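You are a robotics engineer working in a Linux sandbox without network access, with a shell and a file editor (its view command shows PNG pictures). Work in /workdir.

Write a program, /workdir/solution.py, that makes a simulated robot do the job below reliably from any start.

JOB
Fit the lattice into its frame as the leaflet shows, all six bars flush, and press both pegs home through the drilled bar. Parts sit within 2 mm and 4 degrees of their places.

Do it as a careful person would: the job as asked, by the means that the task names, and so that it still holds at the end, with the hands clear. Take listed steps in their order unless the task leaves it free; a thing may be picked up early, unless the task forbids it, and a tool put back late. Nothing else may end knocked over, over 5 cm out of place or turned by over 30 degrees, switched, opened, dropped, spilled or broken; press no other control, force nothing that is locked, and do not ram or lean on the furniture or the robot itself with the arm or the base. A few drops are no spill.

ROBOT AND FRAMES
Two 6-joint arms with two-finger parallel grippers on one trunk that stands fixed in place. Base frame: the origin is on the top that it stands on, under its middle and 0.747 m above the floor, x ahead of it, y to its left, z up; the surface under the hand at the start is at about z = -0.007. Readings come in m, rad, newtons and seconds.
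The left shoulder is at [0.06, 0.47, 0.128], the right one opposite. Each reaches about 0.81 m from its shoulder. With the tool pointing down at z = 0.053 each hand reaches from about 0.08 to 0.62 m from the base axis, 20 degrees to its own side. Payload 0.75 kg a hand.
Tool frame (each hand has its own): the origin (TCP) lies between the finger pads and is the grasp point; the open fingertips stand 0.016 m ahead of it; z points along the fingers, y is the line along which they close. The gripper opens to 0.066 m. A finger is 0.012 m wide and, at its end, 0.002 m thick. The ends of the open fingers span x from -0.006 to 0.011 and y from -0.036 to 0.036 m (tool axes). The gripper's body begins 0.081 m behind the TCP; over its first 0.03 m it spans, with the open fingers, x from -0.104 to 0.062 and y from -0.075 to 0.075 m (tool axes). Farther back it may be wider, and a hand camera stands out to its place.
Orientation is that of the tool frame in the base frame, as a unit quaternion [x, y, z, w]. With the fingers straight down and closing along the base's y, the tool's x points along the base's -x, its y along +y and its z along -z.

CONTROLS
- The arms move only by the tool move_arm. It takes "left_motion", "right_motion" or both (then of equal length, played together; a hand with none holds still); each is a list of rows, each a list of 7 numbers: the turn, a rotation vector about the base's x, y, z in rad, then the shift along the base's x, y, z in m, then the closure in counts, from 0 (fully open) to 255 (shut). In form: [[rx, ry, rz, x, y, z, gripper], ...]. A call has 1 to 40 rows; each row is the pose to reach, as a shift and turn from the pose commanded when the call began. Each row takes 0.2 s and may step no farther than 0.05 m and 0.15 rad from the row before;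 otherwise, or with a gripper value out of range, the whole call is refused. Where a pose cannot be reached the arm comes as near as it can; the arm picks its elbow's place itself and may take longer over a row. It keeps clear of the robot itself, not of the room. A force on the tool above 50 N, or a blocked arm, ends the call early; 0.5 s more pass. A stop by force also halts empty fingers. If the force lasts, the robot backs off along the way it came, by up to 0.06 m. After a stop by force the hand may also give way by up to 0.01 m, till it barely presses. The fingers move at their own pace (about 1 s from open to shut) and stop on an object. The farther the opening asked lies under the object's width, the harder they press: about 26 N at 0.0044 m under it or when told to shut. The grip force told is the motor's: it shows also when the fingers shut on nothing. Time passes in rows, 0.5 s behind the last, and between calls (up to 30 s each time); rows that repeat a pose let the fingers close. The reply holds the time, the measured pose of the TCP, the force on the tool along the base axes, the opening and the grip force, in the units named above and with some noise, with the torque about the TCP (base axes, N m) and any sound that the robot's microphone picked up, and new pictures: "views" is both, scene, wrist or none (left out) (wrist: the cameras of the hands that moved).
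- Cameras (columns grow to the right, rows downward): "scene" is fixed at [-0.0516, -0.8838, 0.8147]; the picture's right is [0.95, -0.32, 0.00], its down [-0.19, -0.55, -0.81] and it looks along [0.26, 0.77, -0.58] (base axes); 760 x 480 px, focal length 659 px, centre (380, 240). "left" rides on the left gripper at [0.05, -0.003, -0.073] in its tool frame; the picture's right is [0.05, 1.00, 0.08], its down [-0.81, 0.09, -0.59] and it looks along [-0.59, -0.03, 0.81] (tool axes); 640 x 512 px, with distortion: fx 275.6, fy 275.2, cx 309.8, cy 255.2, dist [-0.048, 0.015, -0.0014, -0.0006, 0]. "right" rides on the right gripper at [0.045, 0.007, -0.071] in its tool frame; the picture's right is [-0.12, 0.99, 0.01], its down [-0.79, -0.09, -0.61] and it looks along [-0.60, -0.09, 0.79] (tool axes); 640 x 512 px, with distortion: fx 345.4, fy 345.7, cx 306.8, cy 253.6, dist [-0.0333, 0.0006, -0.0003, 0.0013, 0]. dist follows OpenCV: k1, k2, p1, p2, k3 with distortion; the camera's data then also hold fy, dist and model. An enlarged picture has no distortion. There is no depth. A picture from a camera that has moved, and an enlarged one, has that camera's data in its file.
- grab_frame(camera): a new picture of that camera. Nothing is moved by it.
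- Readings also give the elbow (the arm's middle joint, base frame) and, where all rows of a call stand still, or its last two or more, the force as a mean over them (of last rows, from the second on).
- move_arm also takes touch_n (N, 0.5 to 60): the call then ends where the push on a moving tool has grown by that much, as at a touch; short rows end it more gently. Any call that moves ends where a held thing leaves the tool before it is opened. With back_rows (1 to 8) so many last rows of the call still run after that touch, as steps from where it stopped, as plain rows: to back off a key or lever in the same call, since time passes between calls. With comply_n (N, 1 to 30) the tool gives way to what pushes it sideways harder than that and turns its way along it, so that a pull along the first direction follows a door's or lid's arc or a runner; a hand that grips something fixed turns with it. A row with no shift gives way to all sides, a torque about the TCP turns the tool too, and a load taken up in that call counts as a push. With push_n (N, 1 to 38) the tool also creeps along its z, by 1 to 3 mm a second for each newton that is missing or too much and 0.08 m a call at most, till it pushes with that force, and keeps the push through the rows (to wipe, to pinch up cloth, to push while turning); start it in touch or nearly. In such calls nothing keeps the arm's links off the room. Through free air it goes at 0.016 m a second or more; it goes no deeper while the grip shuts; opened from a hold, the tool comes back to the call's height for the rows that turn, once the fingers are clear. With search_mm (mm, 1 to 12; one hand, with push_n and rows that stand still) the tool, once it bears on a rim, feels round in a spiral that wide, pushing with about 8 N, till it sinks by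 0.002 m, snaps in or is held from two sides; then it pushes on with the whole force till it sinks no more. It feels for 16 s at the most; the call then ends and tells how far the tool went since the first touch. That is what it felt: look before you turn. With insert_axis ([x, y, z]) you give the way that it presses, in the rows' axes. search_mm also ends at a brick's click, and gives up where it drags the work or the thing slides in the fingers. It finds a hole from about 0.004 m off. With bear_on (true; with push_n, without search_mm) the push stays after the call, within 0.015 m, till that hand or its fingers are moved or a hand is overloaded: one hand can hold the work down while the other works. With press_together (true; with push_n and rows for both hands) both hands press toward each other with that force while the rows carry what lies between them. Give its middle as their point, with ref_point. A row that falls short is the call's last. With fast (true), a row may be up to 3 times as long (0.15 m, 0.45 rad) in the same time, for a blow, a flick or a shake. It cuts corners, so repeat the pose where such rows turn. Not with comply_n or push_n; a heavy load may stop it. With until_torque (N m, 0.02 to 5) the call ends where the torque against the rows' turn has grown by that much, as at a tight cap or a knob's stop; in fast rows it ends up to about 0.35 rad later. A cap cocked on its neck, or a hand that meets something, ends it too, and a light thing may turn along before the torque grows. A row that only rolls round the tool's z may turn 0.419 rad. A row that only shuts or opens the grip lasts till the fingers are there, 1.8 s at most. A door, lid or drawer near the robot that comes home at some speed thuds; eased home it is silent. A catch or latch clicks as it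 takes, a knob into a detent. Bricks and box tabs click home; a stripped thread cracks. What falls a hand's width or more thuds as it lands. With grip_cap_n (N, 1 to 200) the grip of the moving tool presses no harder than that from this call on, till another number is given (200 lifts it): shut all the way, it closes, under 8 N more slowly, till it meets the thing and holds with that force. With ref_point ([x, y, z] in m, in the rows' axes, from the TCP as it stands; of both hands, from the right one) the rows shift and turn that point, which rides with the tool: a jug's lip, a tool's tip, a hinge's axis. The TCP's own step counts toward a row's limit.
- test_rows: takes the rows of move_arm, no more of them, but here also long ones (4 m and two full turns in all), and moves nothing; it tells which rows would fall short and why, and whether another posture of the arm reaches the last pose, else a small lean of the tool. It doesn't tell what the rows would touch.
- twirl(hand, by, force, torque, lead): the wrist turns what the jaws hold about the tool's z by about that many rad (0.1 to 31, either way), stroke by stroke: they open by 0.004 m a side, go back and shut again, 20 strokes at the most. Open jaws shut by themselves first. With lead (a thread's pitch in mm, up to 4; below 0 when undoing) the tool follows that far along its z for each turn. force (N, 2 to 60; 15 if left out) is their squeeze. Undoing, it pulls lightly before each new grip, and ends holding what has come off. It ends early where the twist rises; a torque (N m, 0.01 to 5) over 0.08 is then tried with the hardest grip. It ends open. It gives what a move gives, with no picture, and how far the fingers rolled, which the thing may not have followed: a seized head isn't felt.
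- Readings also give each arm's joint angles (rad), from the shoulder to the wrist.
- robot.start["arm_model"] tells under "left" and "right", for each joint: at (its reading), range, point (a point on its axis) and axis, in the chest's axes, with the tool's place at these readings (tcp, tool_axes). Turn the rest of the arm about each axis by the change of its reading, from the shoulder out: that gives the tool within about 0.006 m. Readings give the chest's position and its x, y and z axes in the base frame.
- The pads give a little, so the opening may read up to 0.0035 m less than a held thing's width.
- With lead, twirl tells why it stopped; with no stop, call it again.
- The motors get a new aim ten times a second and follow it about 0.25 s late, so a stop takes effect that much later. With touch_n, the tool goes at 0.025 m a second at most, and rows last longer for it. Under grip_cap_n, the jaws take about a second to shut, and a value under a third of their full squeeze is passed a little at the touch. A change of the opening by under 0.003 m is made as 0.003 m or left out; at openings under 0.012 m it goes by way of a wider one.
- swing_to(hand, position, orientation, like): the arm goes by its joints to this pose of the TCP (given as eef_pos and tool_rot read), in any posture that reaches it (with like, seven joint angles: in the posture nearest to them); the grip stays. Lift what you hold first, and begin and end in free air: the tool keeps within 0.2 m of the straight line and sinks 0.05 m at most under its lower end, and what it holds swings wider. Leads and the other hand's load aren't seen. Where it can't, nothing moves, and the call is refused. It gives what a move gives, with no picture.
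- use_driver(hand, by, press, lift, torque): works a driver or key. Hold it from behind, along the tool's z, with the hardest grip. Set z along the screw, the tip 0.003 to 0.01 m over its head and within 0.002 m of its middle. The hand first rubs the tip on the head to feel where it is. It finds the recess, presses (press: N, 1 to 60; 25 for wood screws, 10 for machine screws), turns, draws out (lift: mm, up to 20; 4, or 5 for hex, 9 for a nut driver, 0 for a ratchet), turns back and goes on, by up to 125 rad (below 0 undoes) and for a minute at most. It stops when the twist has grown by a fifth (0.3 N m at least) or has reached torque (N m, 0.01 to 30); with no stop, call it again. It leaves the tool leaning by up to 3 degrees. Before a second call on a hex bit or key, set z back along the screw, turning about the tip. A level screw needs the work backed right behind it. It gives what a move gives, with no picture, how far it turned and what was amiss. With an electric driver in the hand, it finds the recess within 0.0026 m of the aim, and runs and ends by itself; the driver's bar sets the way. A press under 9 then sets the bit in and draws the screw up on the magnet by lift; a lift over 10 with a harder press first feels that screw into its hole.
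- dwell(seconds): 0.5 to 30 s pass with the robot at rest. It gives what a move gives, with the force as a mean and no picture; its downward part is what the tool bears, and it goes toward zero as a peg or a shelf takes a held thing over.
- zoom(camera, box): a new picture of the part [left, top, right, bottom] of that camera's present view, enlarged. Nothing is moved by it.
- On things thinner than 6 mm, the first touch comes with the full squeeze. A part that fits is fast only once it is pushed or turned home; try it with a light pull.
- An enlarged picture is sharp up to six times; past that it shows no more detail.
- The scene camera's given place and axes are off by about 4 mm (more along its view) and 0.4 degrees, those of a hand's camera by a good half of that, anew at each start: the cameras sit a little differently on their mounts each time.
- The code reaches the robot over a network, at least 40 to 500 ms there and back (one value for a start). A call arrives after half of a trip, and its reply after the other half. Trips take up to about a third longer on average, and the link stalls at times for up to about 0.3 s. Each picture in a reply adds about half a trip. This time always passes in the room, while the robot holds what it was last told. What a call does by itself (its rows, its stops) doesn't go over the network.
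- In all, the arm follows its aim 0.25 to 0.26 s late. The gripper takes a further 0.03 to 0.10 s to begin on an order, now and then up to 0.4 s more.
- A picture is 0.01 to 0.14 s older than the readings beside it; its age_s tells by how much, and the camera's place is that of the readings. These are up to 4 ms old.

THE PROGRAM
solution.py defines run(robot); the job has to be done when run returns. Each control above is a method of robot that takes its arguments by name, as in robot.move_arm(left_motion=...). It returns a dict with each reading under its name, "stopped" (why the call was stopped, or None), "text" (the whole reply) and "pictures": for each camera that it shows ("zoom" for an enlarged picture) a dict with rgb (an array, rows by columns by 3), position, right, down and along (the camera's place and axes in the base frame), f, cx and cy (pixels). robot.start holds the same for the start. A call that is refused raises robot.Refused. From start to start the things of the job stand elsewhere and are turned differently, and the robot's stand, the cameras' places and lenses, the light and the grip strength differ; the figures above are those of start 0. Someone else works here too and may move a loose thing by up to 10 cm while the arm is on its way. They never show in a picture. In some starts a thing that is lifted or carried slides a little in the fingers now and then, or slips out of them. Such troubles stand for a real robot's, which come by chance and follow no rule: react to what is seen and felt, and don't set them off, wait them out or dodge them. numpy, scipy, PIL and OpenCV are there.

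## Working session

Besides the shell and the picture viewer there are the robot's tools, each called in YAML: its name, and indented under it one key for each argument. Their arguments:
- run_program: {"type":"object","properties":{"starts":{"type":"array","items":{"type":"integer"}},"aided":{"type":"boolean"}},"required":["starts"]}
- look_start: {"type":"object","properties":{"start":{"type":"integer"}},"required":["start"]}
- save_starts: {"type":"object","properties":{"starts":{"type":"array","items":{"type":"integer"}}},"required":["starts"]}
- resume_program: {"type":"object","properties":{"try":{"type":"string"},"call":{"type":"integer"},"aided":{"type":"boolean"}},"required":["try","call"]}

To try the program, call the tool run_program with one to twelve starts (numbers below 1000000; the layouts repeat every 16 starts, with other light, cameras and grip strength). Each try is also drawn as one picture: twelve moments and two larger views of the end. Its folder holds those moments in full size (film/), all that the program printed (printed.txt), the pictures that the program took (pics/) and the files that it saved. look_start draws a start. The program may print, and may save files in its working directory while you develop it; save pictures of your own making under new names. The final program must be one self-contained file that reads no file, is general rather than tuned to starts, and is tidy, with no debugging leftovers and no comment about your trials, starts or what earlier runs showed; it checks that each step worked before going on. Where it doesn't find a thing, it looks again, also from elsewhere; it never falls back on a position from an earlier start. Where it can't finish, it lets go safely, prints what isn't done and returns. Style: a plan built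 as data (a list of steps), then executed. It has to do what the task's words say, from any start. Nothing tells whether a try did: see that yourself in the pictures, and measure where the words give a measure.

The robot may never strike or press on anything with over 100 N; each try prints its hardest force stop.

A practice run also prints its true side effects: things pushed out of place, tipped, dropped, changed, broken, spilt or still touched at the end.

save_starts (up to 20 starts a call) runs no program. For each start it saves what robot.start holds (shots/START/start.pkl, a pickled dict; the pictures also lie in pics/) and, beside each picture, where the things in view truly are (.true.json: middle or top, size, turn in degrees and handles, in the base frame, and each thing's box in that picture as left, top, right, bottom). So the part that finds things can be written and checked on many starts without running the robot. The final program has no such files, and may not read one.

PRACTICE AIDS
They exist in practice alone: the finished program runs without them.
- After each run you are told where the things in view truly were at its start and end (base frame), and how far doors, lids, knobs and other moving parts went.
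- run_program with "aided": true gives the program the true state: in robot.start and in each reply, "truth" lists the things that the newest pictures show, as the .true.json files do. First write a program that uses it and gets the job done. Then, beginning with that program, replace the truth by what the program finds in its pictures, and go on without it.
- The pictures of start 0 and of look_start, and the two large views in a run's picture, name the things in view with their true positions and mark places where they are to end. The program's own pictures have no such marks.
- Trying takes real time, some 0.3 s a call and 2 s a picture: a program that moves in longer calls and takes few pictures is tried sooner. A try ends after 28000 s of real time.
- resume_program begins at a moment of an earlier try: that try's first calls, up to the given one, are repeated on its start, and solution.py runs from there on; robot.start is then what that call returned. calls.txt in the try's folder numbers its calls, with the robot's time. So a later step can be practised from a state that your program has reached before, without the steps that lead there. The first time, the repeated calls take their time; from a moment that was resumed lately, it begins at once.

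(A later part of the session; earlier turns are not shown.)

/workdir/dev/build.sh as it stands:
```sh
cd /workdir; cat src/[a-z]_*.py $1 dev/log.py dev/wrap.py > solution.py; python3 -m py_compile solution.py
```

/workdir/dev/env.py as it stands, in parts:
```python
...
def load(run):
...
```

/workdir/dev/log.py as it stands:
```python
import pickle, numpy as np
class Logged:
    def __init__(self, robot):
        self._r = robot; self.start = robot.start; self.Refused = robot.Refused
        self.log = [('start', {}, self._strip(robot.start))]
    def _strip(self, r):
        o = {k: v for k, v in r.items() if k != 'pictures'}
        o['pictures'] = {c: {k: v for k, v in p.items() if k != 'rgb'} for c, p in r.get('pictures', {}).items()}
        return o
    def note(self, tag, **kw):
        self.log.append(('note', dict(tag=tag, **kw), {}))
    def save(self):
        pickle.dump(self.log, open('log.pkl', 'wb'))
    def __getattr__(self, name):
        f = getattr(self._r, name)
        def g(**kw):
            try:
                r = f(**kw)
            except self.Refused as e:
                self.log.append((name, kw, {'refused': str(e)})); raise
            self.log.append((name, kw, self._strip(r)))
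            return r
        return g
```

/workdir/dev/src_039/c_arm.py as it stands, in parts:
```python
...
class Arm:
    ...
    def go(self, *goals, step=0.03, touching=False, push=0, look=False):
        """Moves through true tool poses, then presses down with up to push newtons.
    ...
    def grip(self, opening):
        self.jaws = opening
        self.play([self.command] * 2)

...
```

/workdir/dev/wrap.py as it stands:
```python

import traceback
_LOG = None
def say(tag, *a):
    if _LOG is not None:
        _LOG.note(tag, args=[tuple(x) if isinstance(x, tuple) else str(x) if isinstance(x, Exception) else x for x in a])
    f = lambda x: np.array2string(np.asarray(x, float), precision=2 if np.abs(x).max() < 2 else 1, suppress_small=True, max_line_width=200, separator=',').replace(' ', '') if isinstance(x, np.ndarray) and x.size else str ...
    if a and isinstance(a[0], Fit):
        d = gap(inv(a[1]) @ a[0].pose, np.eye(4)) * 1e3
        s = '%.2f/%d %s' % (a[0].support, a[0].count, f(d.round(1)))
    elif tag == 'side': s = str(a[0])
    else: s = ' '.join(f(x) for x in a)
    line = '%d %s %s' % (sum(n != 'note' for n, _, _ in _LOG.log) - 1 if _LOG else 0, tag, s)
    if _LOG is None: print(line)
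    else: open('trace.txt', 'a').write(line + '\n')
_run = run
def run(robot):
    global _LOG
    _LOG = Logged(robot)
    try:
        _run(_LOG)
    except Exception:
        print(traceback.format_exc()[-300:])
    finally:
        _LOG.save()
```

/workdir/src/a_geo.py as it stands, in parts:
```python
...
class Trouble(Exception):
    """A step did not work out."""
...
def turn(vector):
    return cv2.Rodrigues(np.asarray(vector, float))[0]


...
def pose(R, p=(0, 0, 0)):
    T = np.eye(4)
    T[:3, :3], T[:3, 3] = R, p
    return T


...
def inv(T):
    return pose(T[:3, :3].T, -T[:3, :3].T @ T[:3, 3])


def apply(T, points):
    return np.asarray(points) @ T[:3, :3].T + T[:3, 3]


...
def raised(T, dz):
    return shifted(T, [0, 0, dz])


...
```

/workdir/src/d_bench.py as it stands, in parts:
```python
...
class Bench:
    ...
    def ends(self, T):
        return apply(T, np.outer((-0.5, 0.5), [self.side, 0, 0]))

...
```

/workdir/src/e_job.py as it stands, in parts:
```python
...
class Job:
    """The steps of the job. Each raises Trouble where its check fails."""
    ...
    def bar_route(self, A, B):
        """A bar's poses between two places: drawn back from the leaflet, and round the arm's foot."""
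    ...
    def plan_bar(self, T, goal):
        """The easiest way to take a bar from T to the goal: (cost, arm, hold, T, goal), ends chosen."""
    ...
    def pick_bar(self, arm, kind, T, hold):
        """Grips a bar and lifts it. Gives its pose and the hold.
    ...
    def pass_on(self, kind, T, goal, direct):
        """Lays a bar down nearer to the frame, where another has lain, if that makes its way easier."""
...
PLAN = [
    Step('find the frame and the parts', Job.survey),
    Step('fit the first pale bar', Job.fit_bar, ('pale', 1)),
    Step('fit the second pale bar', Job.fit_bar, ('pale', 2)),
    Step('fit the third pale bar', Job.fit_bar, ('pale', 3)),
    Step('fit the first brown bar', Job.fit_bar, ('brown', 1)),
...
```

resume_program:
  try: "040_start40961"
  call: 48
  aided: true

```text
start 40961: the program ran to its end; ended at 430 s after 87 calls; force stops 0; side effects: none; picture: runs/044_start40961/film.png
truly, at the start (base frame, m): lattice frame middle [0.248, 0.004, 0.002], turned -95.0 degrees; pale lattice bar middle [0.29, 0.164, 0.002], turned 1.0 degrees; pale lattice bar middle [0.284, 0.236, 0.002], turned 10.0 degrees; pale lattice bar middle [0.214, -0.246, 0.002], turned -171.0 degrees; brown lattice bar middle [0.234, -0.19, 0.002], turned 7.0 degrees; drilled lattice bar middle [0.441, 0.405, 0.002], turned -171.0 degrees; brown lattice bar middle [0.288, -0.322, 0.002], turned -11.0 degrees; dark peg middle [0.384, 0.331, 0.018], turned 115.0 degrees; dark peg middle [0.425, 0.34, 0.018], turned -25.0 degrees; peg block middle [0.404, 0.336, 0.0], turned 13.0 degrees; lattice leaflet middle [0.571, -0.005, 0.128], turned -91.0 degrees; brass spacer middle [0.356, -0.392, 0.002], turned -143.0 degrees
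truly, at the end (base frame, m): lattice frame middle [0.249, 0.003, 0.002], turned -95.0 degrees; pale lattice bar middle [0.249, 0.003, 0.002], turned -5.0 degrees; pale lattice bar middle [0.254, 0.059, 0.002], turned -5.0 degrees; pale lattice bar middle [0.244, -0.053, 0.002], turned 174.0 degrees; brown lattice bar middle [0.234, -0.19, 0.002], turned 7.0 degrees; drilled lattice bar middle [0.441, 0.405, 0.002], turned -171.0 degrees; brown lattice bar middle [0.288, -0.322, 0.002], turned -11.0 degrees; dark peg middle [0.384, 0.331, 0.018], turned 115.0 degrees; dark peg middle [0.425, 0.34, 0.018], turned -25.0 degrees; brass spacer middle [0.239, -0.386, 0.002], turned -35.0 degrees; brass spacer middle [0.356, -0.392, 0.002], turned -143.0 degrees; short rail blank middle [0.206, -0.618, 0.002], turned -117.0 degrees; peg block middle [0.404, 0.336, 0.0], turned 13.0 degrees; red wedge middle [0.305, 0.661, 0.019], turned -135.0 degrees; guide bar middle [0.409, -0.618, -0.002], turned -99.0 degrees; trial dowel middle [0.066, 0.644, 0.018], turned -65.0 degrees
Trying to fit the second pale bar: the pale bar had to be laid flat first
All steps are done.
```

```bash
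cd /workdir && grep -v "candidate b\|holes\|way [bd]" runs/044_start40961/trace.txt | cut -c1-150 | head -50; cat > dev/tr.py <<'EOF'
import sys,pickle
from collections import namedtuple
L=pickle.load(open(sys.argv[1]+'/log.pkl','rb')); k=-1; seen=set()
for n,kw,o in L:
    if n=='note': continue
    k+=1
    t=o.get('truth') or []; t=t if isinstance(t,list) else t['things']
    for x in t:
        if sys.argv[2] in x['name']:
            s=f"{x['name']} {x['centre']} yaw {x['yaw']} tilt {x['tilt']}"
            if s not in seen and int(sys.argv[3])<=k<=int(sys.argv[4]): print(k,s)
            seen.add(s)
EOF
python3 dev/tr.py runs/044_start40961 pale 0 60
```

```text
13 sightings [0.84,0.78,0.84,0.87,0.85,0.87,0.84]
23 sightings [0.88,0.81,0.85,0.82,0.79,0.81,0.84]
23 side 0.2455
23 refound 0.84/1258 [0.,0.1,-0.3,-0.6,2.5,-0.4]
23 candidate pale 1.21 [0.21,-0.25,-0.] 0.16 [1.09,1.25] 0.0
23 way pale [0.93,0.61]
23 candidate pale 0.96 [0.44,0.41,-0.] 0.15 [-0.9,-0.31] -0.01
23 candidate pale 1.22 [0.29,0.16,0.] 0.08 [3.4,2.8] 0.56
23 way pale [0.92,0.59]
23 candidate pale 1.21 [0.25,0.06,-0.] -0.09 [0.58,0.86] 0.0
23 way pale [0.89,0.58]
23 plan leaning 0.19
25 bar 0.93/250 [0.2,-0.8,0.9,-1.4,1.8,1.8]
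26 bar 0.93/212 [1.3,0.8,-0.4,17.,-2.,1.8]
26 shifted -0.09
28 grasp [0.5,-0.3,0.3,-1.8,-5.6,-3.]
29 width 23.1
38 TROUBLE the pale bar had to be laid flat first
53 refound 0.91/1597 [-0.7,-0.1,0.3,0.1,3.4,0.5]
53 candidate pale 1.24 [0.29,0.24,-0.] 0.17 [0.29,-0.01] 0.0
53 way pale [0.96,0.71]
53 candidate pale 1.17 [0.21,-0.25,-0.] 0.16 [0.35,0.54] 0.0
53 way pale [0.93,0.61]
53 plan pale left 0.23 0.0 [9.7,-5.3]
55 bar 0.98/231 [0.3,-1.3,1.5,-0.4,3.1,2.5]
56 bar 1.00/206 [0.7,0.9,0.6,1.3,4.2,1.3]
56 shifted -0.08
56 room [105.5,114.9]
58 grasp [-1.,0.4,-0.2,-1.4,-1.7,4.2]
59 width 14.7
61 held 0.95/186 [0.6,-0.5,0.3,0.2,3.6,-2.2]
61 frame 0.82/343 [1.,-0.7,0.6,0.,2.2,1.7]
63 over -1 [-0.43,-0.58] [-0.5,-0.6,2.1,12.4,-1.1,0.9]
64 over -1 [-0.35,-0.72] [-0.5,-0.6,0.,12.4,-0.7,-0.]
65 over -1 [0.46,0.01] [-0.6,0.2,-0.1,12.4,-0.6,-0.4]
66 held 0.96/183 [-0.,-0.,-0.1,0.2,6.5,0.7]
66 ends [0.36,0.22]
70 frame 0.95/751 [0.1,2.9,-0.8,-1.1,-0.9,-1.1]
70 CHECK 0.98/213 [0.2,-0.,-0.2,0.,-1.,0.1]
70 plan pale right 0.26 0.0 [9.2,-5.3]
72 bar 1.00/230 [0.6,0.5,0.1,0.2,1.8,0.4]
73 bar 0.97/177 [0.2,-0.,1.1,0.2,1.1,0.5]
73 shifted -0.09
73 room [38.1,39.]
75 grasp [-0.4,0.1,-0.3,2.7,4.2,4.]
76 width 14.6
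78 held 0.93/163 [0.1,0.1,0.6,0.1,-3.7,0.4]
78 frame 0.93/286 [-0.9,0.3,0.8,2.,-1.,0.6]
80 over 1 [-0.67,-0.94] [-0.3,-0.7,-0.6,-2.9,-7.6,-0.8]
81 over 1 [-0.1,-0.28] [-0.2,-0.1,-0.9,-2.8,-7.4,-0.5]
0 pale lattice bar [0.289, 0.155, 0.004] yaw 5.0 tilt 34
0 pale lattice bar [0.251, 0.058, 0.002] yaw -5.0 tilt 0
0 pale lattice bar [0.214, -0.246, 0.002] yaw -171.0 tilt 0
29 pale lattice bar [0.289, 0.154, 0.004] yaw 4.0 tilt 33
30 pale lattice bar [0.288, 0.153, 0.06] yaw 5.0 tilt 0
31 pale lattice bar [0.287, 0.239, 0.064] yaw 11.0 tilt 0
32 pale lattice bar [0.288, 0.24, 0.032] yaw 10.0 tilt 0
33 pale lattice bar [0.286, 0.239, 0.016] yaw 10.0 tilt 0
34 pale lattice bar [0.288, 0.239, 0.012] yaw 10.0 tilt 0
35 pale lattice bar [0.288, 0.238, 0.002] yaw 10.0 tilt 0
36 pale lattice bar [0.287, 0.24, 0.002] yaw 10.0 tilt 0
60 pale lattice bar [0.288, 0.239, 0.03] yaw 10.0 tilt 1
```

```bash
cd /workdir && grep -h "left the tool" runs/*/printed.txt | sed 's/: the .* arm stopped.*//' | sort | uniq -c; grep -l "left the tool" runs/*/printed.txt | tr '\n' ' '; echo; ls -d runs/* | wc -l; cat dev/drop.py dev/drop2.py dev/drop3.py dev/short.py
```

```text
      1 <run_path>.Trouble
      4 Trying to fit the drilled bar
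      1 Trying to fit the first brown bar
     12 Trying to fit the first pale bar
      7 Trying to fit the second brown bar
      3 Trying to fit the second pale bar
      3 Trying to fit the third pale bar
runs/011_start7/printed.txt runs/020_start18/printed.txt runs/021_start18/printed.txt runs/025_start28/printed.txt runs/025_start29/printed.txt runs/025_start7/printed.txt runs/028_start35/printed.txt runs/029_start40/printed.txt runs/029_start45/printed.txt runs/029_start51/printed.txt runs/030_start53/printed.txt runs/030_start55/printed.txt runs/031_start72/printed.txt runs/032_start1/printed.txt runs/034_start24/printed.txt runs/035_start25/printed.txt runs/035_start75/printed.txt runs/035_start79/printed.txt runs/036_start25/printed.txt runs/037_start100/printed.txt runs/037_start103/printed.txt runs/037_start110/printed.txt runs/040_start116/printed.txt runs/040_start126/printed.txt runs/040_start391208/printed.txt runs/040_start40961/printed.txt 
212

# practice only: lets one bar go on its way, to exercise the recovery
_fetch = Job.fetch_bar
def _dropping(self, kind, T, goal):
    if not hasattr(self, 'rng'):
        self.rng = np.random.default_rng(int(abs(self.arms[0].bias[0]) * 1e8)); self.which = self.rng.integers(6); self.nth = -1
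    self.nth += 1
    if self.nth != self.which:
        return _fetch(self, kind, T, goal)
    cost, arm, hold, T, goal = self.plan_bar(T, goal)
    if cost > 5:
        cost, arm, hold, T, goal = self.plan_bar(self.pass_on(kind, T, goal, cost), goal)
    T, hold = self.pick_bar(arm, kind, T, hold)
    way = [S @ hold for S in self.bar_route(T, goal)]
    line = arm.line(way[-2], way[-1], 0.01)
    over = [i for i, S in enumerate(line) if (np.abs(apply(inv(self.bench.frame), np.linspace(*self.bench.ends(S @ inv(hold)), 20))[:, :2]).max(1) < self.bench.side / 2).any()]
    i = over[int(self.rng.random() ** 2 * len(over))]
    arm.go(*way[:-1], line[i], step=0.02)
    arm.grip(0.03)
    raise Trouble('TEST DROP %s %d/%d' % (kind, i, len(line)))
Job.fetch_bar = _dropping

# practice only: lets one bar go on its way, to exercise the recovery
_fetch = Job.fetch_bar
def _dropping(self, kind, T, goal):
    if not hasattr(self, 'rng'):
        self.rng = np.random.default_rng(int(abs(self.arms[0].bias[0]) * 1e8)); self.which = self.rng.integers(5); self.nth = -1
    self.nth += 1
    if self.nth != self.which:
        return _fetch(self, kind, T, goal)
    cost, arm, hold, T, goal = self.plan_bar(T, goal)
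    if cost > 5:
        cost, arm, hold, T, goal = self.plan_bar(self.pass_on(kind, T, goal, cost), goal)
    T, hold = self.pick_bar(arm, kind, T, hold)
    way = [S @ hold for S in self.bar_route(T, goal)]
    line = arm.line(way[-2], way[-1], 0.01)
    over = [i for i, S in enumerate(line) if (np.abs(apply(inv(self.bench.frame), np.linspace(*self.bench.ends(S @ inv(hold)), 20))[:, :2]).max(1) < self.bench.side / 2).any()]
    i = int((0.25 + 0.75 * self.rng.random()) * over[0])
    arm.go(*way[:-1], line[i], step=0.02)
    arm.grip(0.03)
    raise Trouble('TEST DROP %s %d/%d' % (kind, i, len(line)))
Job.fetch_bar = _dropping

# practice only: lays the first bar close beside the frame, to exercise the pick from a narrow gap
_fetch = Job.fetch_bar
def _tight(self, kind, T, goal):
    if hasattr(self, 'rng'):
        return _fetch(self, kind, T, goal)
    self.rng = np.random.default_rng(int(abs(self.arms[0].bias[0]) * 1e8))
    g = 0.002 + 0.006 * self.rng.random()
    spot = self.ahead() @ flat(-0.01, self.bench.side * (0.5 + WIDTH / 2) + g, 0)
    cost, arm, hold, T, spot = self.plan_bar(T, spot)
    self.pick_bar(arm, kind, T, hold)
    hold = self.load.hold
    away = spot @ flat(0, 0, 0)
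    here = arm.tool @ inv(hold)
    arm.go(flat(*here[:2, 3], spot[2, 3] + CARRY_HEIGHT, yaw_of(here)) @ hold, step=0.01, touching=True)
    side = self.ahead()[:3, 1]
    far = shifted(spot, side * 0.012)
    arm.go(*[S @ hold for S in self.bar_route(far, here)[-2::-1]], step=0.02)
    for z in (0.035, 0.02, 0.013):
        arm.go(arm.steer(raised(far, z) @ hold, far[:3, 3]), step=0.005)
    arm.go(far @ hold, step=0.003, push=2)
    arm.grip(0.021)
    arm.go(raised(far, 0.012) @ hold, step=0.003)
    arm.grip(0)
    arm.go(raised(spot, 0.013) @ hold, step=0.002, touching=True)
    arm.grip(0.018)
    arm.go(raised(arm.tool, 0.05), step=0.004, touching=True)
    raise Trouble('TEST TIGHT %.1f' % (g * 1e3))
Job.fetch_bar = _tight
del PLAN[4:]

del PLAN[2:]
ATTEMPTS = 1
```

```bash
cd /workdir && cat > dev/drop4.py <<'EOF'

# practice only: lets one bar go on its way, rolled, to exercise the recovery
_fetch = Job.fetch_bar
def _dropping(self, kind, T, goal):
    if not hasattr(self, 'rng'):
        self.rng = np.random.default_rng(int(abs(self.arms[0].bias[0]) * 1e8)); self.which = self.rng.integers(6); self.nth = -1
    self.nth += 1
    if self.nth != self.which:
        return _fetch(self, kind, T, goal)
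    cost, arm, hold, T, goal = self.plan_bar(T, goal)
    if cost > 5:
        cost, arm, hold, T, goal = self.plan_bar(self.pass_on(kind, T, goal, cost), goal)
    T, hold = self.pick_bar(arm, kind, T, hold)
    way = [S @ hold for S in self.bar_route(T, goal)]
    line = arm.line(way[-2], way[-1], 0.01)
    over = [i for i, S in enumerate(line) if (np.abs(apply(inv(self.bench.frame), np.linspace(*self.bench.ends(S @ inv(hold)), 20))[:, :2]).max(1) < self.bench.side / 2).any()]
    i = min(int(1.3 * self.rng.random() * over[0]), len(line) - 1)
    roll = self.rng.choice([-1, 1]) * self.rng.uniform(0.3, 0.8)
    S = raised(line[i] @ inv(hold), 0.02)
    arm.go(*way[:-1], line[i], S @ hold, S @ pose(turn([roll, 0, 0])) @ hold, step=0.02)
    arm.grip(0.05)
    raise Trouble('TEST DROP %s %d/%d roll %.2f' % (kind, i, len(line), roll))
Job.fetch_bar = _dropping
del PLAN[7:11]
EOF
sh dev/build.sh dev/drop4.py
```

```text
(no output)
```

run_program:
  starts: [128,129,130,131,132,133,134,135,136,137,138,139]
  aided: true

```text
start 128: the program ran to its end; ended at 462 s after 157 calls; force stops 0; side effects: none; picture: runs/045_start128/film.png
truly, at the start (base frame, m): lattice frame middle [0.301, 0.055, 0.004], turned -91.0 degrees; pale lattice bar middle [0.205, 0.239, 0.004], turned 23.0 degrees; pale lattice bar middle [0.256, -0.146, 0.004], turned 176.0 degrees; pale lattice bar middle [0.269, -0.096, 0.004], turned -1.0 degrees; brown lattice bar middle [0.307, 0.315, 0.004], turned 4.0 degrees; drilled lattice bar middle [0.189, -0.224, 0.004], turned 2.0 degrees; brown lattice bar middle [0.282, 0.52, 0.004], turned -24.0 degrees; dark peg middle [0.195, 0.376, 0.018], turned 122.0 degrees; dark peg middle [0.232, 0.367, 0.018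], turned -95.0 degrees; lattice leaflet middle [0.542, 0.03, 0.124], turned -87.0 degrees; peg block middle [0.213, 0.372, 0.002], turned -14.0 degrees; brass spacer middle [0.317, -0.294, 0.005], turned -135.0 degrees; red wedge middle [0.283, 0.737, 0.022], turned -111.0 degrees; dowel block middle [0.084, 0.725, 0.004], turned 56.0 degrees
truly, at the end (base frame, m): lattice frame middle [0.304, 0.053, 0.004], turned -92.0 degrees; pale lattice bar middle [0.305, 0.105, 0.004], turned -2.0 degrees; pale lattice bar middle [0.302, 0.001, 0.004], turned 178.0 degrees; pale lattice bar middle [0.304, 0.053, 0.004], turned -2.0 degrees; brown lattice bar middle [0.356, 0.051, 0.004], turned -92.0 degrees; drilled lattice bar middle [0.304, 0.053, 0.004], turned 88.0 degrees; brown lattice bar middle [0.252, 0.054, 0.004], turned -92.0 degrees; dark peg middle [0.194, 0.378, 0.018], turned 127.0 degrees; dark peg middle [0.232, 0.372, 0.018], turned -90.0 degrees; peg block middle [0.213, 0.375, 0.002], turned -9.0 degrees; brass spacer middle [0.195, -0.323, 0.005], turned -114.0 degrees; brass spacer middle [0.317, -0.294, 0.005], turned -135.0 degrees; guide bar middle [0.412, -0.486, 0.0], turned -104.0 degrees; short rail blank middle [0.186, -0.601, 0.003], turned -124.0 degrees; drill jig leaflet middle [0.575, -0.533, 0.124], turned -90.0 degrees; red wedge middle [0.283, 0.737, 0.022], turned -111.0 degrees
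Trying to fit the second brown bar: TEST DROP brown 0/48 roll 0.72
All steps are done.

start 129: the program ran to its end; ended at 627 s after 189 calls; force stops 0; side effects: none; picture: runs/045_start129/film.png
truly, at the start (base frame, m): lattice frame middle [0.248, 0.004, 0.002], turned -95.0 degrees; pale lattice bar middle [0.29, 0.164, 0.002], turned 1.0 degrees; pale lattice bar middle [0.284, 0.236, 0.002], turned 10.0 degrees; pale lattice bar middle [0.214, -0.246, 0.002], turned -171.0 degrees; brown lattice bar middle [0.234, -0.19, 0.002], turned 7.0 degrees; drilled lattice bar middle [0.441, 0.405, 0.002], turned -171.0 degrees; brown lattice bar middle [0.288, -0.322, 0.002], turned -11.0 degrees; dark peg middle [0.384, 0.331, 0.018], turned 115.0 degrees; dark peg middle [0.425, 0.34, 0.018], turned -25.0 degrees; peg block middle [0.404, 0.336, 0.0], turned 13.0 degrees; lattice leaflet middle [0.571, -0.005, 0.128], turned -91.0 degrees; brass spacer middle [0.356, -0.392, 0.002], turned -143.0 degrees; brass spacer middle [0.239, -0.386, 0.002], turned -35.0 degrees
truly, at the end (base frame, m): lattice frame middle [0.248, 0.003, 0.002], turned -94.0 degrees; pale lattice bar middle [0.244, -0.053, 0.002], turned 176.0 degrees; pale lattice bar middle [0.251, 0.058, 0.002], turned -4.0 degrees; pale lattice bar middle [0.248, 0.003, 0.002], turned -4.0 degrees; brown lattice bar middle [0.192, 0.007, 0.002], turned 86.0 degrees; drilled lattice bar middle [0.248, 0.003, 0.002], turned 86.0 degrees; brown lattice bar middle [0.303, -0.001, 0.002], turned 86.0 degrees; brass spacer middle [0.239, -0.386, 0.002], turned -35.0 degrees; brass spacer middle [0.356, -0.392, 0.002], turned -143.0 degrees; peg block middle [0.404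, 0.336, 0.0], turned 13.0 degrees; short rail blank middle [0.206, -0.618, 0.002], turned -117.0 degrees; red wedge middle [0.305, 0.661, 0.019], turned -135.0 degrees; guide bar middle [0.409, -0.618, -0.002], turned -99.0 degrees; dowel block middle [0.091, 0.675, 0.001], turned 25.0 degrees; drill jig leaflet middle [0.599, -0.585, 0.128], turned -89.0 degrees
Trying to fit the second pale bar: TEST DROP pale 2/16 roll 0.39
Trying to fit the third pale bar: the right arm stopped: stopped in row 4 (right hand): the held thing left the tool; the commanded pose is now the measured one
All steps are done.

start 130: the program ran to its end; ended at 436 s after 144 calls; force stops 0; side effects: none; picture: runs/045_start130/film.png
truly, at the start (base frame, m): lattice frame middle [0.251, 0.013, 0.008], turned -72.0 degrees; pale lattice bar middle [0.22, 0.18, 0.008], turned 18.0 degrees; pale lattice bar middle [0.412, -0.248, 0.008], turned -175.0 degrees; pale lattice bar middle [0.31, -0.179, 0.008], turned 9.0 degrees; brown lattice bar middle [0.203, 0.233, 0.008], turned 22.0 degrees; drilled lattice bar middle [0.301, -0.131, 0.008], turned 14.0 degrees; brown lattice bar middle [0.065, 0.272, 0.008], turned -176.0 degrees; dark peg middle [0.206, 0.359, 0.024], turned -152.0 degrees; dark peg middle [0.246, 0.363, 0.024], turned -109.0 degrees; lattice leaflet middle [0.552, 0.051, 0.136], turned -77.0 degrees; peg block middle [0.226, 0.361, 0.006], turned 6.0 degrees; brass spacer middle [0.297, -0.304, 0.007], turned -90.0 degrees; brass spacer middle [0.389, -0.32, 0.007], turned -124.0 degrees
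truly, at the end (base frame, m): lattice frame middle [0.255, 0.013, 0.008], turned -71.0 degrees; pale lattice bar middle [0.237, 0.064, 0.008], turned 19.0 degrees; pale lattice bar middle [0.272, -0.039, 0.008], turned -161.0 degrees; pale lattice bar middle [0.255, 0.012, 0.008], turned 19.0 degrees; brown lattice bar middle [0.203, -0.005, 0.008], turned -71.0 degrees; drilled lattice bar middle [0.255, 0.012, 0.008], turned 109.0 degrees; brown lattice bar middle [0.306, 0.03, 0.008], turned 109.0 degrees; dark peg middle [0.206, 0.359, 0.024], turned -152.0 degrees; dark peg middle [0.246, 0.363, 0.024], turned -109.0 degrees; peg block middle [0.226, 0.361, 0.006], turned 6.0 degrees; brass spacer middle [0.297, -0.304, 0.007], turned -90.0 degrees; short rail blank middle [0.263, -0.595, 0.008], turned -95.0 degrees; brass spacer middle [0.389, -0.32, 0.007], turned -124.0 degrees; guide bar middle [0.476, -0.517, 0.004], turned -78.0 degrees; trial dowel middle [-0.001, 0.619, 0.022], turned -63.0 degrees; dowel block middle [-0.039, 0.619, 0.006], turned 27.0 degrees
Trying to fit the first brown bar: the brown bar is not where it was
All steps are done.

start 131: the program ran to its end; ended at 484 s after 164 calls; force stops 0; side effects: none; picture: runs/045_start131/film.png
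truly, at the start (base frame, m): lattice frame middle [0.317, -0.006, 0.007], turned -77.0 degrees; pale lattice bar middle [0.28, -0.187, 0.007], turned -166.0 degrees; pale lattice bar middle [0.418, -0.249, 0.007], turned 13.0 degrees; pale lattice bar middle [0.298, 0.222, 0.007], turned -164.0 degrees; brown lattice bar middle [0.291, 0.157, 0.007], turned -162.0 degrees; drilled lattice bar middle [0.154, 0.241, 0.007], turned -174.0 degrees; brown lattice bar middle [0.46, -0.197, 0.007], turned 10.0 degrees; dark peg middle [0.298, 0.322, 0.023], turned 45.0 degrees; dark peg middle [0.337, 0.338, 0.023], turned 135.0 degrees; brass spacer middle [0.379, -0.327, 0.006], turned -83.0 degrees; brass spacer middle [0.445, -0.322, 0.006], turned -108.0 degrees; lattice leaflet middle [0.585, 0.108, 0.133], turned -79.0 degrees; peg block middle [0.317, 0.33, 0.005], turned 22.0 degrees
truly, at the end (base frame, m): lattice frame middle [0.316, 0.006, 0.007], turned -77.0 degrees; pale lattice bar middle [0.316, 0.006, 0.007], turned 13.0 degrees; pale lattice bar middle [0.329, -0.05, 0.007], turned 13.0 degrees; pale lattice bar middle [0.303, 0.061, 0.007], turned -167.0 degrees; brown lattice bar middle [0.371, 0.019, 0.007], turned -77.0 degrees; drilled lattice bar middle [0.316, 0.006, 0.007], turned 103.0 degrees; brown lattice bar middle [0.261, -0.008, 0.007], turned 103.0 degrees; dark peg middle [0.298, 0.322, 0.023], turned 45.0 degrees; dark peg middle [0.337, 0.338, 0.023], turned 135.0 degrees; peg block middle [0.317, 0.33, 0.005], turned 22.0 degrees; brass spacer middle [0.379, -0.327, 0.006], turned -83.0 degrees; short rail blank middle [0.283, -0.619, 0.007], turned -88.0 degrees; red wedge middle [0.219, 0.654, 0.022], turned -87.0 degrees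; brass spacer middle [0.445, -0.322, 0.006], turned -108.0 degrees; guide bar middle [0.582, -0.586, 0.003], turned -73.0 degrees
Trying to fit the second pale bar: TEST DROP pale 0/19 roll 0.66
All steps are done.

start 132: the program ran to its end; ended at 640 s after 199 calls; force stops 0; side effects: none; picture: runs/045_start132/film.png
truly, at the start (base frame, m): lattice frame middle [0.21, 0.007, 0.003], turned 98.0 degrees; pale lattice bar middle [0.281, -0.143, 0.003], turned -172.0 degrees; pale lattice bar middle [0.34, -0.278, 0.003], turned -155.0 degrees; pale lattice bar middle [0.195, 0.191, 0.003], turned 7.0 degrees; brown lattice bar middle [0.342, 0.328, 0.003], turned -170.0 degrees; drilled lattice bar middle [0.234, 0.231, 0.003], turned -170.0 degrees; brown lattice bar middle [0.311, -0.204, 0.003], turned 16.0 degrees; dark peg middle [0.1, 0.305, 0.018], turned -60.0 degrees; dark peg middle [0.139, 0.307, 0.018], turned -72.0 degrees; lattice leaflet middle [0.495, 0.089, 0.122], turned -79.0 degrees; brass spacer middle [0.373, -0.333, 0.003], turned -86.0 degrees; brass spacer middle [0.26, -0.388, 0.003], turned -108.0 degrees; peg block middle [0.12, 0.306, 0.002], turned 2.0 degrees
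truly, at the end (base frame, m): lattice frame middle [0.207, 0.013, 0.003], turned 98.0 degrees; pale lattice bar middle [0.208, 0.013, 0.003], turned -172.0 degrees; pale lattice bar middle [0.215, -0.04, 0.003], turned 8.0 degrees; pale lattice bar middle [0.2, 0.065, 0.003], turned 8.0 degrees; brown lattice bar middle [0.26, 0.02, 0.003], turned 98.0 degrees; drilled lattice bar middle [0.207, 0.013, 0.003], turned 98.0 degrees; brown lattice bar middle [0.155, 0.006, 0.003], turned 98.0 degrees; brass spacer middle [0.26, -0.388, 0.003], turned -108.0 degrees; short rail blank middle [0.218, -0.564, 0.004], turned -105.0 degrees; brass spacer middle [0.373, -0.333, 0.003], turned -86.0 degrees; peg block middle [0.12, 0.306, 0.002], turned 2.0 degrees; guide bar middle [0.508, -0.529, 0.0], turned -84.0 degrees; drill jig leaflet middle [0.637, -0.512, 0.122], turned -80.0 degrees; bush block middle [0.394, -0.781, 0.002], turned 10.0 degrees
Trying to fit the first pale bar: the left arm stopped: stopped in row 4 (left hand): the held thing left the tool; the commanded pose is now the measured one
Trying to fit the first pale bar: the pale bar is not where it was
Trying to fit the third pale bar: TEST DROP pale 21/30 roll 0.41
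All steps are done.

start 133: the program ran to its end; ended at 447 s after 148 calls; force stops 0; side effects: none; picture: runs/045_start133/film.png
truly, at the start (base frame, m): lattice frame middle [0.325, -0.03, 0.009], turned -16.0 degrees; pale lattice bar middle [0.319, -0.359, 0.009], turned 177.0 degrees; pale lattice bar middle [0.33, 0.357, 0.009], turned -164.0 degrees; pale lattice bar middle [0.331, 0.179, 0.009], turned -6.0 degrees; brown lattice bar middle [0.338, -0.237, 0.009], turned -13.0 degrees; drilled lattice bar middle [0.273, -0.286, 0.009], turned 1.0 degrees; brown lattice bar middle [0.359, 0.137, 0.009], turned -5.0 degrees; dark peg middle [0.277, 0.271, 0.025], turned 60.0 degrees; dark peg middle [0.316, 0.277, 0.025], turned -94.0 degrees; peg block middle [0.297, 0.274, 0.008], turned 10.0 degrees; lattice leaflet middle [0.607, -0.022, 0.121], turned -97.0 degrees; brass spacer middle [0.194, -0.404, 0.008], turned -113.0 degrees
truly, at the end (base frame, m): lattice frame middle [0.323, -0.033, 0.009], turned -17.0 degrees; pale lattice bar middle [0.374, -0.048, 0.009], turned -107.0 degrees; pale lattice bar middle [0.271, -0.017, 0.009], turned 73.0 degrees; pale lattice bar middle [0.323, -0.033, 0.009], turned -107.0 degrees; brown lattice bar middle [0.307, -0.084, 0.009], turned -17.0 degrees; drilled lattice bar middle [0.323, -0.033, 0.009], turned -17.0 degrees; brown lattice bar middle [0.339, 0.019, 0.009], turned -17.0 degrees; brass spacer middle [0.194, -0.404, 0.008], turned -113.0 degrees; brass spacer middle [0.36, -0.438, 0.008], turned -51.0 degrees; red wedge middle [0.289, 0.597, 0.027], turned -76.0 degrees; peg block middle [0.297, 0.274, 0.008], turned 10.0 degrees; dowel block middle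 [0.161, 0.625, 0.008], turned 21.0 degrees; short rail blank middle [0.172, -0.65, 0.009], turned -93.0 degrees; guide bar middle [0.376, -0.667, 0.006], turned -96.0 degrees; drill jig leaflet middle [0.554, -0.681, 0.121], turned -95.0 degrees
Trying to fit the second pale bar: TEST DROP pale 10/50 roll -0.40
All steps are done.

start 134: the program ran to its end; ended at 714 s after 205 calls; force stops 0; side effects: lt high1 was dropped, not set down; picture: runs/045_start134/film.png
truly, at the start (base frame, m): lattice frame middle [0.234, 0.168, 0.003], turned -176.0 degrees; pale lattice bar middle [0.319, 0.313, 0.003], turned 4.0 degrees; pale lattice bar middle [0.257, 0.59, 0.003], turned 20.0 degrees; pale lattice bar middle [0.277, -0.05, 0.003], turned 176.0 degrees; brown lattice bar middle [0.321, -0.124, 0.003], turned 8.0 degrees; drilled lattice bar middle [0.287, -0.183, 0.003], turned -180.0 degrees; brown lattice bar middle [0.349, 0.379, 0.003], turned 4.0 degrees; dark peg middle [0.298, 0.467, 0.018], turned 22.0 degrees; dark peg middle [0.335, 0.47, 0.018], turned 69.0 degrees; guide bar middle [0.48, -0.445, 0.001], turned -88.0 degrees; short rail blank middle [0.264, -0.393, 0.003], turned -90.0 degrees; bush block middle [0.408, -0.663, 0.003], turned 7.0 degrees; brass spacer middle [0.345, -0.267, 0.004], turned -131.0 degrees; drill jig leaflet middle [0.659, -0.402, 0.128], turned -82.0 degrees; brass spacer middle [0.41, -0.245, 0.004], turned -46.0 degrees; peg block middle [0.317, 0.469, 0.002], turned 4.0 degrees
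truly, at the end (base frame, m): 
Trying to fit the drilled bar: TEST DROP drilled 3/21 roll 0.64
Trying to fit the drilled bar: the upturned drilled bar is out of reach
Trying to fit the drilled bar: the upturned drilled bar is out of reach
Trying to fit the drilled bar: the upturned drilled bar is out of reach
Trying to fit the drilled bar: the upturned drilled bar is out of reach
Trying to fit the drilled bar: the upturned drilled bar is out of reach
Trying to fit the drilled bar: the upturned drilled bar is out of reach
Not done: fit the drilled bar; check that all bars are flush

start 135: the program ran to its end; ended at 660 s after 206 calls; force stops 0; side effects: none; picture: runs/045_start135/film.png
truly, at the start (base frame, m): lattice frame middle [0.317, 0.043, 0.007], turned -82.0 degrees; pale lattice bar middle [0.356, 0.414, 0.007], turned 22.0 degrees; pale lattice bar middle [0.301, 0.257, 0.007], turned 6.0 degrees; pale lattice bar middle [0.295, -0.219, 0.007], turned -176.0 degrees; brown lattice bar middle [0.32, -0.118, 0.007], turned 5.0 degrees; drilled lattice bar middle [0.346, -0.176, 0.007], turned -3.0 degrees; brown lattice bar middle [0.296, 0.219, 0.007], turned -177.0 degrees; lattice leaflet middle [0.591, -0.001, 0.132], turned -86.0 degrees; peg block middle [0.166, 0.343, 0.006], turned -4.0 degrees; brass spacer middle [0.375, -0.306, 0.006], turned -113.0 degrees; brass spacer middle [0.285, -0.376, 0.006], turned -67.0 degrees
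truly, at the end (base frame, m): lattice frame middle [0.329, 0.029, 0.007], turned -82.0 degrees; pale lattice bar middle [0.322, 0.086, 0.007], turned 8.0 degrees; pale lattice bar middle [0.329, 0.029, 0.007], turned 8.0 degrees; pale lattice bar middle [0.337, -0.027, 0.007], turned -172.0 degrees; brown lattice bar middle [0.273, 0.022, 0.007], turned 98.0 degrees; drilled lattice bar middle [0.329, 0.029, 0.007], turned 98.0 degrees; brown lattice bar middle [0.386, 0.037, 0.007], turned 98.0 degrees; brass spacer middle [0.285, -0.376, 0.006], turned -67.0 degrees; peg block middle [0.166, 0.343, 0.006], turned -4.0 degrees; short rail blank middle [0.262, -0.575, 0.006], turned -51.0 degrees; brass spacer middle [0.375, -0.306, 0.006], turned -113.0 degrees; guide bar middle [0.507, -0.47, 0.003], turned -86.0 degrees; red wedge middle [0.256, 0.722, 0.021], turned -78.0 degrees; dowel block middle [0.094, 0.67, 0.007], turned 8.0 degrees; bush block middle [0.413, -0.768, 0.005], turned 7.0 degrees; drill jig leaflet middle [0.668, -0.511, 0.132], turned -83.0 degrees
Trying to fit the first pale bar: the pale bar is not where it was
Trying to fit the first brown bar: TEST DROP brown 1/43 roll -0.52
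Trying to fit the first brown bar: the hand has no proper grip on the upturned brown bar
All steps are done.

start 136: the program ran to its end; ended at 585 s after 179 calls; force stops 0; side effects: none; picture: runs/045_start136/film.png
truly, at the start (base frame, m): lattice frame middle [0.299, -0.107, 0.009], turned -107.0 degrees; pale lattice bar middle [0.331, 0.063, 0.009], turned -3.0 degrees; pale lattice bar middle [0.255, 0.251, 0.009], turned 149.0 degrees; pale lattice bar middle [0.354, -0.444, 0.009], turned 163.0 degrees; brown lattice bar middle [0.302, -0.303, 0.009], turned 167.0 degrees; drilled lattice bar middle [0.407, 0.112, 0.009], turned 175.0 degrees; brown lattice bar middle [0.249, -0.333, 0.009], turned -9.0 degrees; dark peg middle [0.454, 0.227, 0.025], turned 89.0 degrees; dark peg middle [0.494, 0.219, 0.025], turned 176.0 degrees; peg block middle [0.474, 0.223, 0.008], turned -12.0 degrees; lattice leaflet middle [0.584, -0.208, 0.128], turned -97.0 degrees; brass spacer middle [0.223, -0.5, 0.009], turned -84.0 degrees; brass spacer middle [0.277, -0.512, 0.009], turned -142.0 degrees
truly, at the end (base frame, m): lattice frame middle [0.296, -0.094, 0.009], turned -106.0 degrees; pale lattice bar middle [0.296, -0.094, 0.009], turned -16.0 degrees; pale lattice bar middle [0.311, -0.041, 0.009], turned 164.0 degrees; pale lattice bar middle [0.28, -0.147, 0.009], turned 164.0 degrees; brown lattice bar middle [0.243, -0.079, 0.009], turned -106.0 degrees; drilled lattice bar middle [0.296, -0.094, 0.009], turned 74.0 degrees; brown lattice bar middle [0.349, -0.11, 0.009], turned 74.0 degrees; dark peg middle [0.454, 0.227, 0.025], turned 89.0 degrees; dark peg middle [0.494, 0.219, 0.025], turned 176.0 degrees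; brass spacer middle [0.277, -0.512, 0.009], turned -142.0 degrees; brass spacer middle [0.223, -0.5, 0.009], turned -84.0 degrees; short rail blank middle [0.155, -0.643, 0.009], turned -108.0 degrees; guide bar middle [0.364, -0.725, 0.006], turned -89.0 degrees; peg block middle [0.474, 0.223, 0.008], turned -12.0 degrees; drill jig leaflet middle [0.519, -0.733, 0.128], turned -98.0 degrees; lattice leaflet middle [0.584, -0.208, 0.128], turned -97.0 degrees
Trying to fit the second brown bar: TEST DROP brown 10/42 roll 0.37
Trying to fit the second brown bar: the hand has no proper grip on the toppled brown bar
All steps are done.

start 137: the program ran to its end; ended at 482 s after 154 calls; force stops 0; side effects: none; picture: runs/045_start137/film.png
truly, at the start (base frame, m): lattice frame middle [0.301, 0.058, 0.005], turned -76.0 degrees; pale lattice bar middle [0.281, 0.204, 0.005], turned 10.0 degrees; pale lattice bar middle [0.372, -0.266, 0.005], turned -166.0 degrees; pale lattice bar middle [0.246, 0.307, 0.005], turned 7.0 degrees; brown lattice bar middle [0.257, -0.132, 0.005], turned 22.0 degrees; drilled lattice bar middle [0.325, 0.27, 0.005], turned -163.0 degrees; brown lattice bar middle [0.319, -0.189, 0.005], turned -162.0 degrees; dark peg middle [0.336, 0.433, 0.02], turned 35.0 degrees; dark peg middle [0.371, 0.45, 0.02], turned 148.0 degrees; lattice leaflet middle [0.554, 0.067, 0.124], turned -74.0 degrees; brass spacer middle [0.434, -0.349, 0.005], turned -39.0 degrees; brass spacer middle [0.3, -0.386, 0.005], turned -48.0 degrees; peg block middle [0.353, 0.442, 0.003], turned 26.0 degrees
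truly, at the end (base frame, m): lattice frame middle [0.299, 0.059, 0.005], turned -78.0 degrees; pale lattice bar middle [0.299, 0.059, 0.005], turned 12.0 degrees; pale lattice bar middle [0.31, 0.007, 0.005], turned -168.0 degrees; pale lattice bar middle [0.287, 0.11, 0.005], turned 12.0 degrees; brown lattice bar middle [0.35, 0.07, 0.005], turned 102.0 degrees; drilled lattice bar middle [0.299, 0.059, 0.005], turned 102.0 degrees; brown lattice bar middle [0.247, 0.047, 0.005], turned -78.0 degrees; brass spacer middle [0.3, -0.386, 0.005], turned -48.0 degrees; peg block middle [0.353, 0.442, 0.003], turned 26.0 degrees; short rail blank middle [0.29, -0.546, 0.005], turned -73.0 degrees; brass spacer middle [0.434, -0.349, 0.005], turned -39.0 degrees; red wedge middle [0.119, 0.683, 0.02], turned -83.0 degrees; guide bar middle [0.532, -0.495, 0.001], turned -89.0 degrees; bush block middle [0.468, -0.75, 0.004], turned 12.0 degrees; dowel block middle [-0.03, 0.688, 0.004], turned 1.0 degrees
Trying to fit the second brown bar: TEST DROP brown 8/43 roll 0.38
All steps are done.

start 138: the program ran to its end; ended at 526 s after 129 calls; force stops 0; side effects: lt low0 was dropped, not set down; picture: runs/045_start138/film.png
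truly, at the start (base frame, m): lattice frame middle [0.318, -0.022, 0.007], turned -82.0 degrees; pale lattice bar middle [0.372, 0.428, 0.007], turned 171.0 degrees; pale lattice bar middle [0.36, 0.265, 0.007], turned -170.0 degrees; pale lattice bar middle [0.321, -0.312, 0.007], turned -178.0 degrees; brown lattice bar middle [0.372, 0.197, 0.007], turned 28.0 degrees; drilled lattice bar middle [0.385, -0.202, 0.007], turned 171.0 degrees; brown lattice bar middle [0.294, -0.26, 0.007], turned 3.0 degrees; dark peg middle [0.4, 0.327, 0.024], turned 161.0 degrees; dark peg middle [0.443, 0.328, 0.024], turned 141.0 degrees; peg block middle [0.422, 0.327, 0.006], turned 1.0 degrees; lattice leaflet middle [0.616, 0.002, 0.121], turned -87.0 degrees; brass spacer middle [0.372, -0.367, 0.006], turned -94.0 degrees; brass spacer middle [0.437, -0.367, 0.006], turned -76.0 degrees; red wedge middle [0.232, 0.625, 0.024], turned -140.0 degrees
truly, at the end (base frame, m): lattice frame middle [0.318, -0.022, 0.007], turned -82.0 degrees; pale lattice bar middle [0.306, 0.314, 0.015], turned 168.0 degrees; pale lattice bar middle [0.36, 0.265, 0.007], turned -170.0 degrees; pale lattice bar middle [0.321, -0.312, 0.007], turned -178.0 degrees; brown lattice bar middle [0.372, 0.197, 0.007], turned 28.0 degrees; drilled lattice bar middle [0.385, -0.202, 0.007], turned 171.0 degrees; brown lattice bar middle [0.294, -0.26, 0.007], turned 3.0 degrees; dark peg middle [0.403, 0.331, 0.025], turned 164.0 degrees; dark peg middle [0.444, 0.328, 0.024], turned 140.0 degrees; short rail blank middle [0.233, -0.561, 0.007], turned -95.0 degrees; brass spacer middle [0.372, -0.367, 0.006], turned -94.0 degrees; red wedge middle [0.232, 0.625, 0.024], turned -140.0 degrees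; peg block middle [0.422, 0.328, 0.006], turned 0.0 degrees; brass spacer middle [0.437, -0.367, 0.006], turned -76.0 degrees; dowel block middle [0.116, 0.628, 0.006], turned 13.0 degrees; guide bar middle [0.491, -0.562, 0.003], turned -74.0 degrees
Trying to fit the first pale bar: TEST DROP pale 2/34 roll 0.68
Trying to fit the first pale bar: the toppled pale bar is not where it was
Trying to fit the first pale bar: the toppled pale bar is not where it was
Trying to fit the first pale bar: the toppled pale bar is not where it was
Trying to fit the first pale bar: the toppled pale bar is not where it was
Trying to fit the first pale bar: the toppled pale bar is not where it was
Trying to fit the first pale bar: the toppled pale bar is not where it was
Not done: fit the first pale bar; fit the second pale bar; fit the third pale bar; fit the first brown bar; fit the second brown bar; fit the drilled bar; check that all bars are flush

start 139: the program ran to its end; ended at 477 s after 157 calls; force stops 0; side effects: none; picture: runs/045_start139/film.png
truly, at the start (base frame, m): lattice frame middle [0.255, 0.029, 0.007], turned -74.0 degrees; pale lattice bar middle [0.26, 0.197, 0.007], turned 13.0 degrees; pale lattice bar middle [0.388, -0.239, 0.007], turned -177.0 degrees; pale lattice bar middle [0.278, -0.211, 0.007], turned -172.0 degrees; brown lattice bar middle [0.205, -0.149, 0.007], turned 12.0 degrees; drilled lattice bar middle [0.194, 0.253, 0.007], turned -169.0 degrees; brown lattice bar middle [0.288, 0.35, 0.007], turned -163.0 degrees; lattice leaflet middle [0.558, 0.076, 0.135], turned -85.0 degrees; peg block middle [0.093, 0.304, 0.005], turned -13.0 degrees; brass spacer middle [0.403, -0.292, 0.006], turned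 -114.0 degrees; brass spacer middle [0.237, -0.354, 0.006], turned -29.0 degrees
truly, at the end (base frame, m): lattice frame middle [0.255, 0.027, 0.007], turned -74.0 degrees; pale lattice bar middle [0.24, 0.081, 0.007], turned 16.0 degrees; pale lattice bar middle [0.27, -0.026, 0.007], turned -164.0 degrees; pale lattice bar middle [0.255, 0.028, 0.007], turned -164.0 degrees; brown lattice bar middle [0.202, 0.012, 0.007], turned 106.0 degrees; drilled lattice bar middle [0.255, 0.028, 0.007], turned 106.0 degrees; brown lattice bar middle [0.309, 0.043, 0.007], turned 106.0 degrees; short rail blank middle [0.25, -0.514, 0.007], turned -67.0 degrees; brass spacer middle [0.237, -0.354, 0.006], turned -29.0 degrees; brass spacer middle [0.403, -0.292, 0.006], turned -114.0 degrees; peg block middle [0.093, 0.304, 0.005], turned -13.0 degrees; guide bar middle [0.483, -0.508, 0.003], turned -97.0 degrees; drill jig leaflet middle [0.644, -0.513, 0.135], turned -82.0 degrees; bush block middle [0.396, -0.777, 0.006], turned 8.0 degrees; dowel block middle [-0.043, 0.667, 0.006], turned 19.0 degrees
Trying to fit the second brown bar: TEST DROP brown 2/48 roll -0.44
All steps are done.
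```

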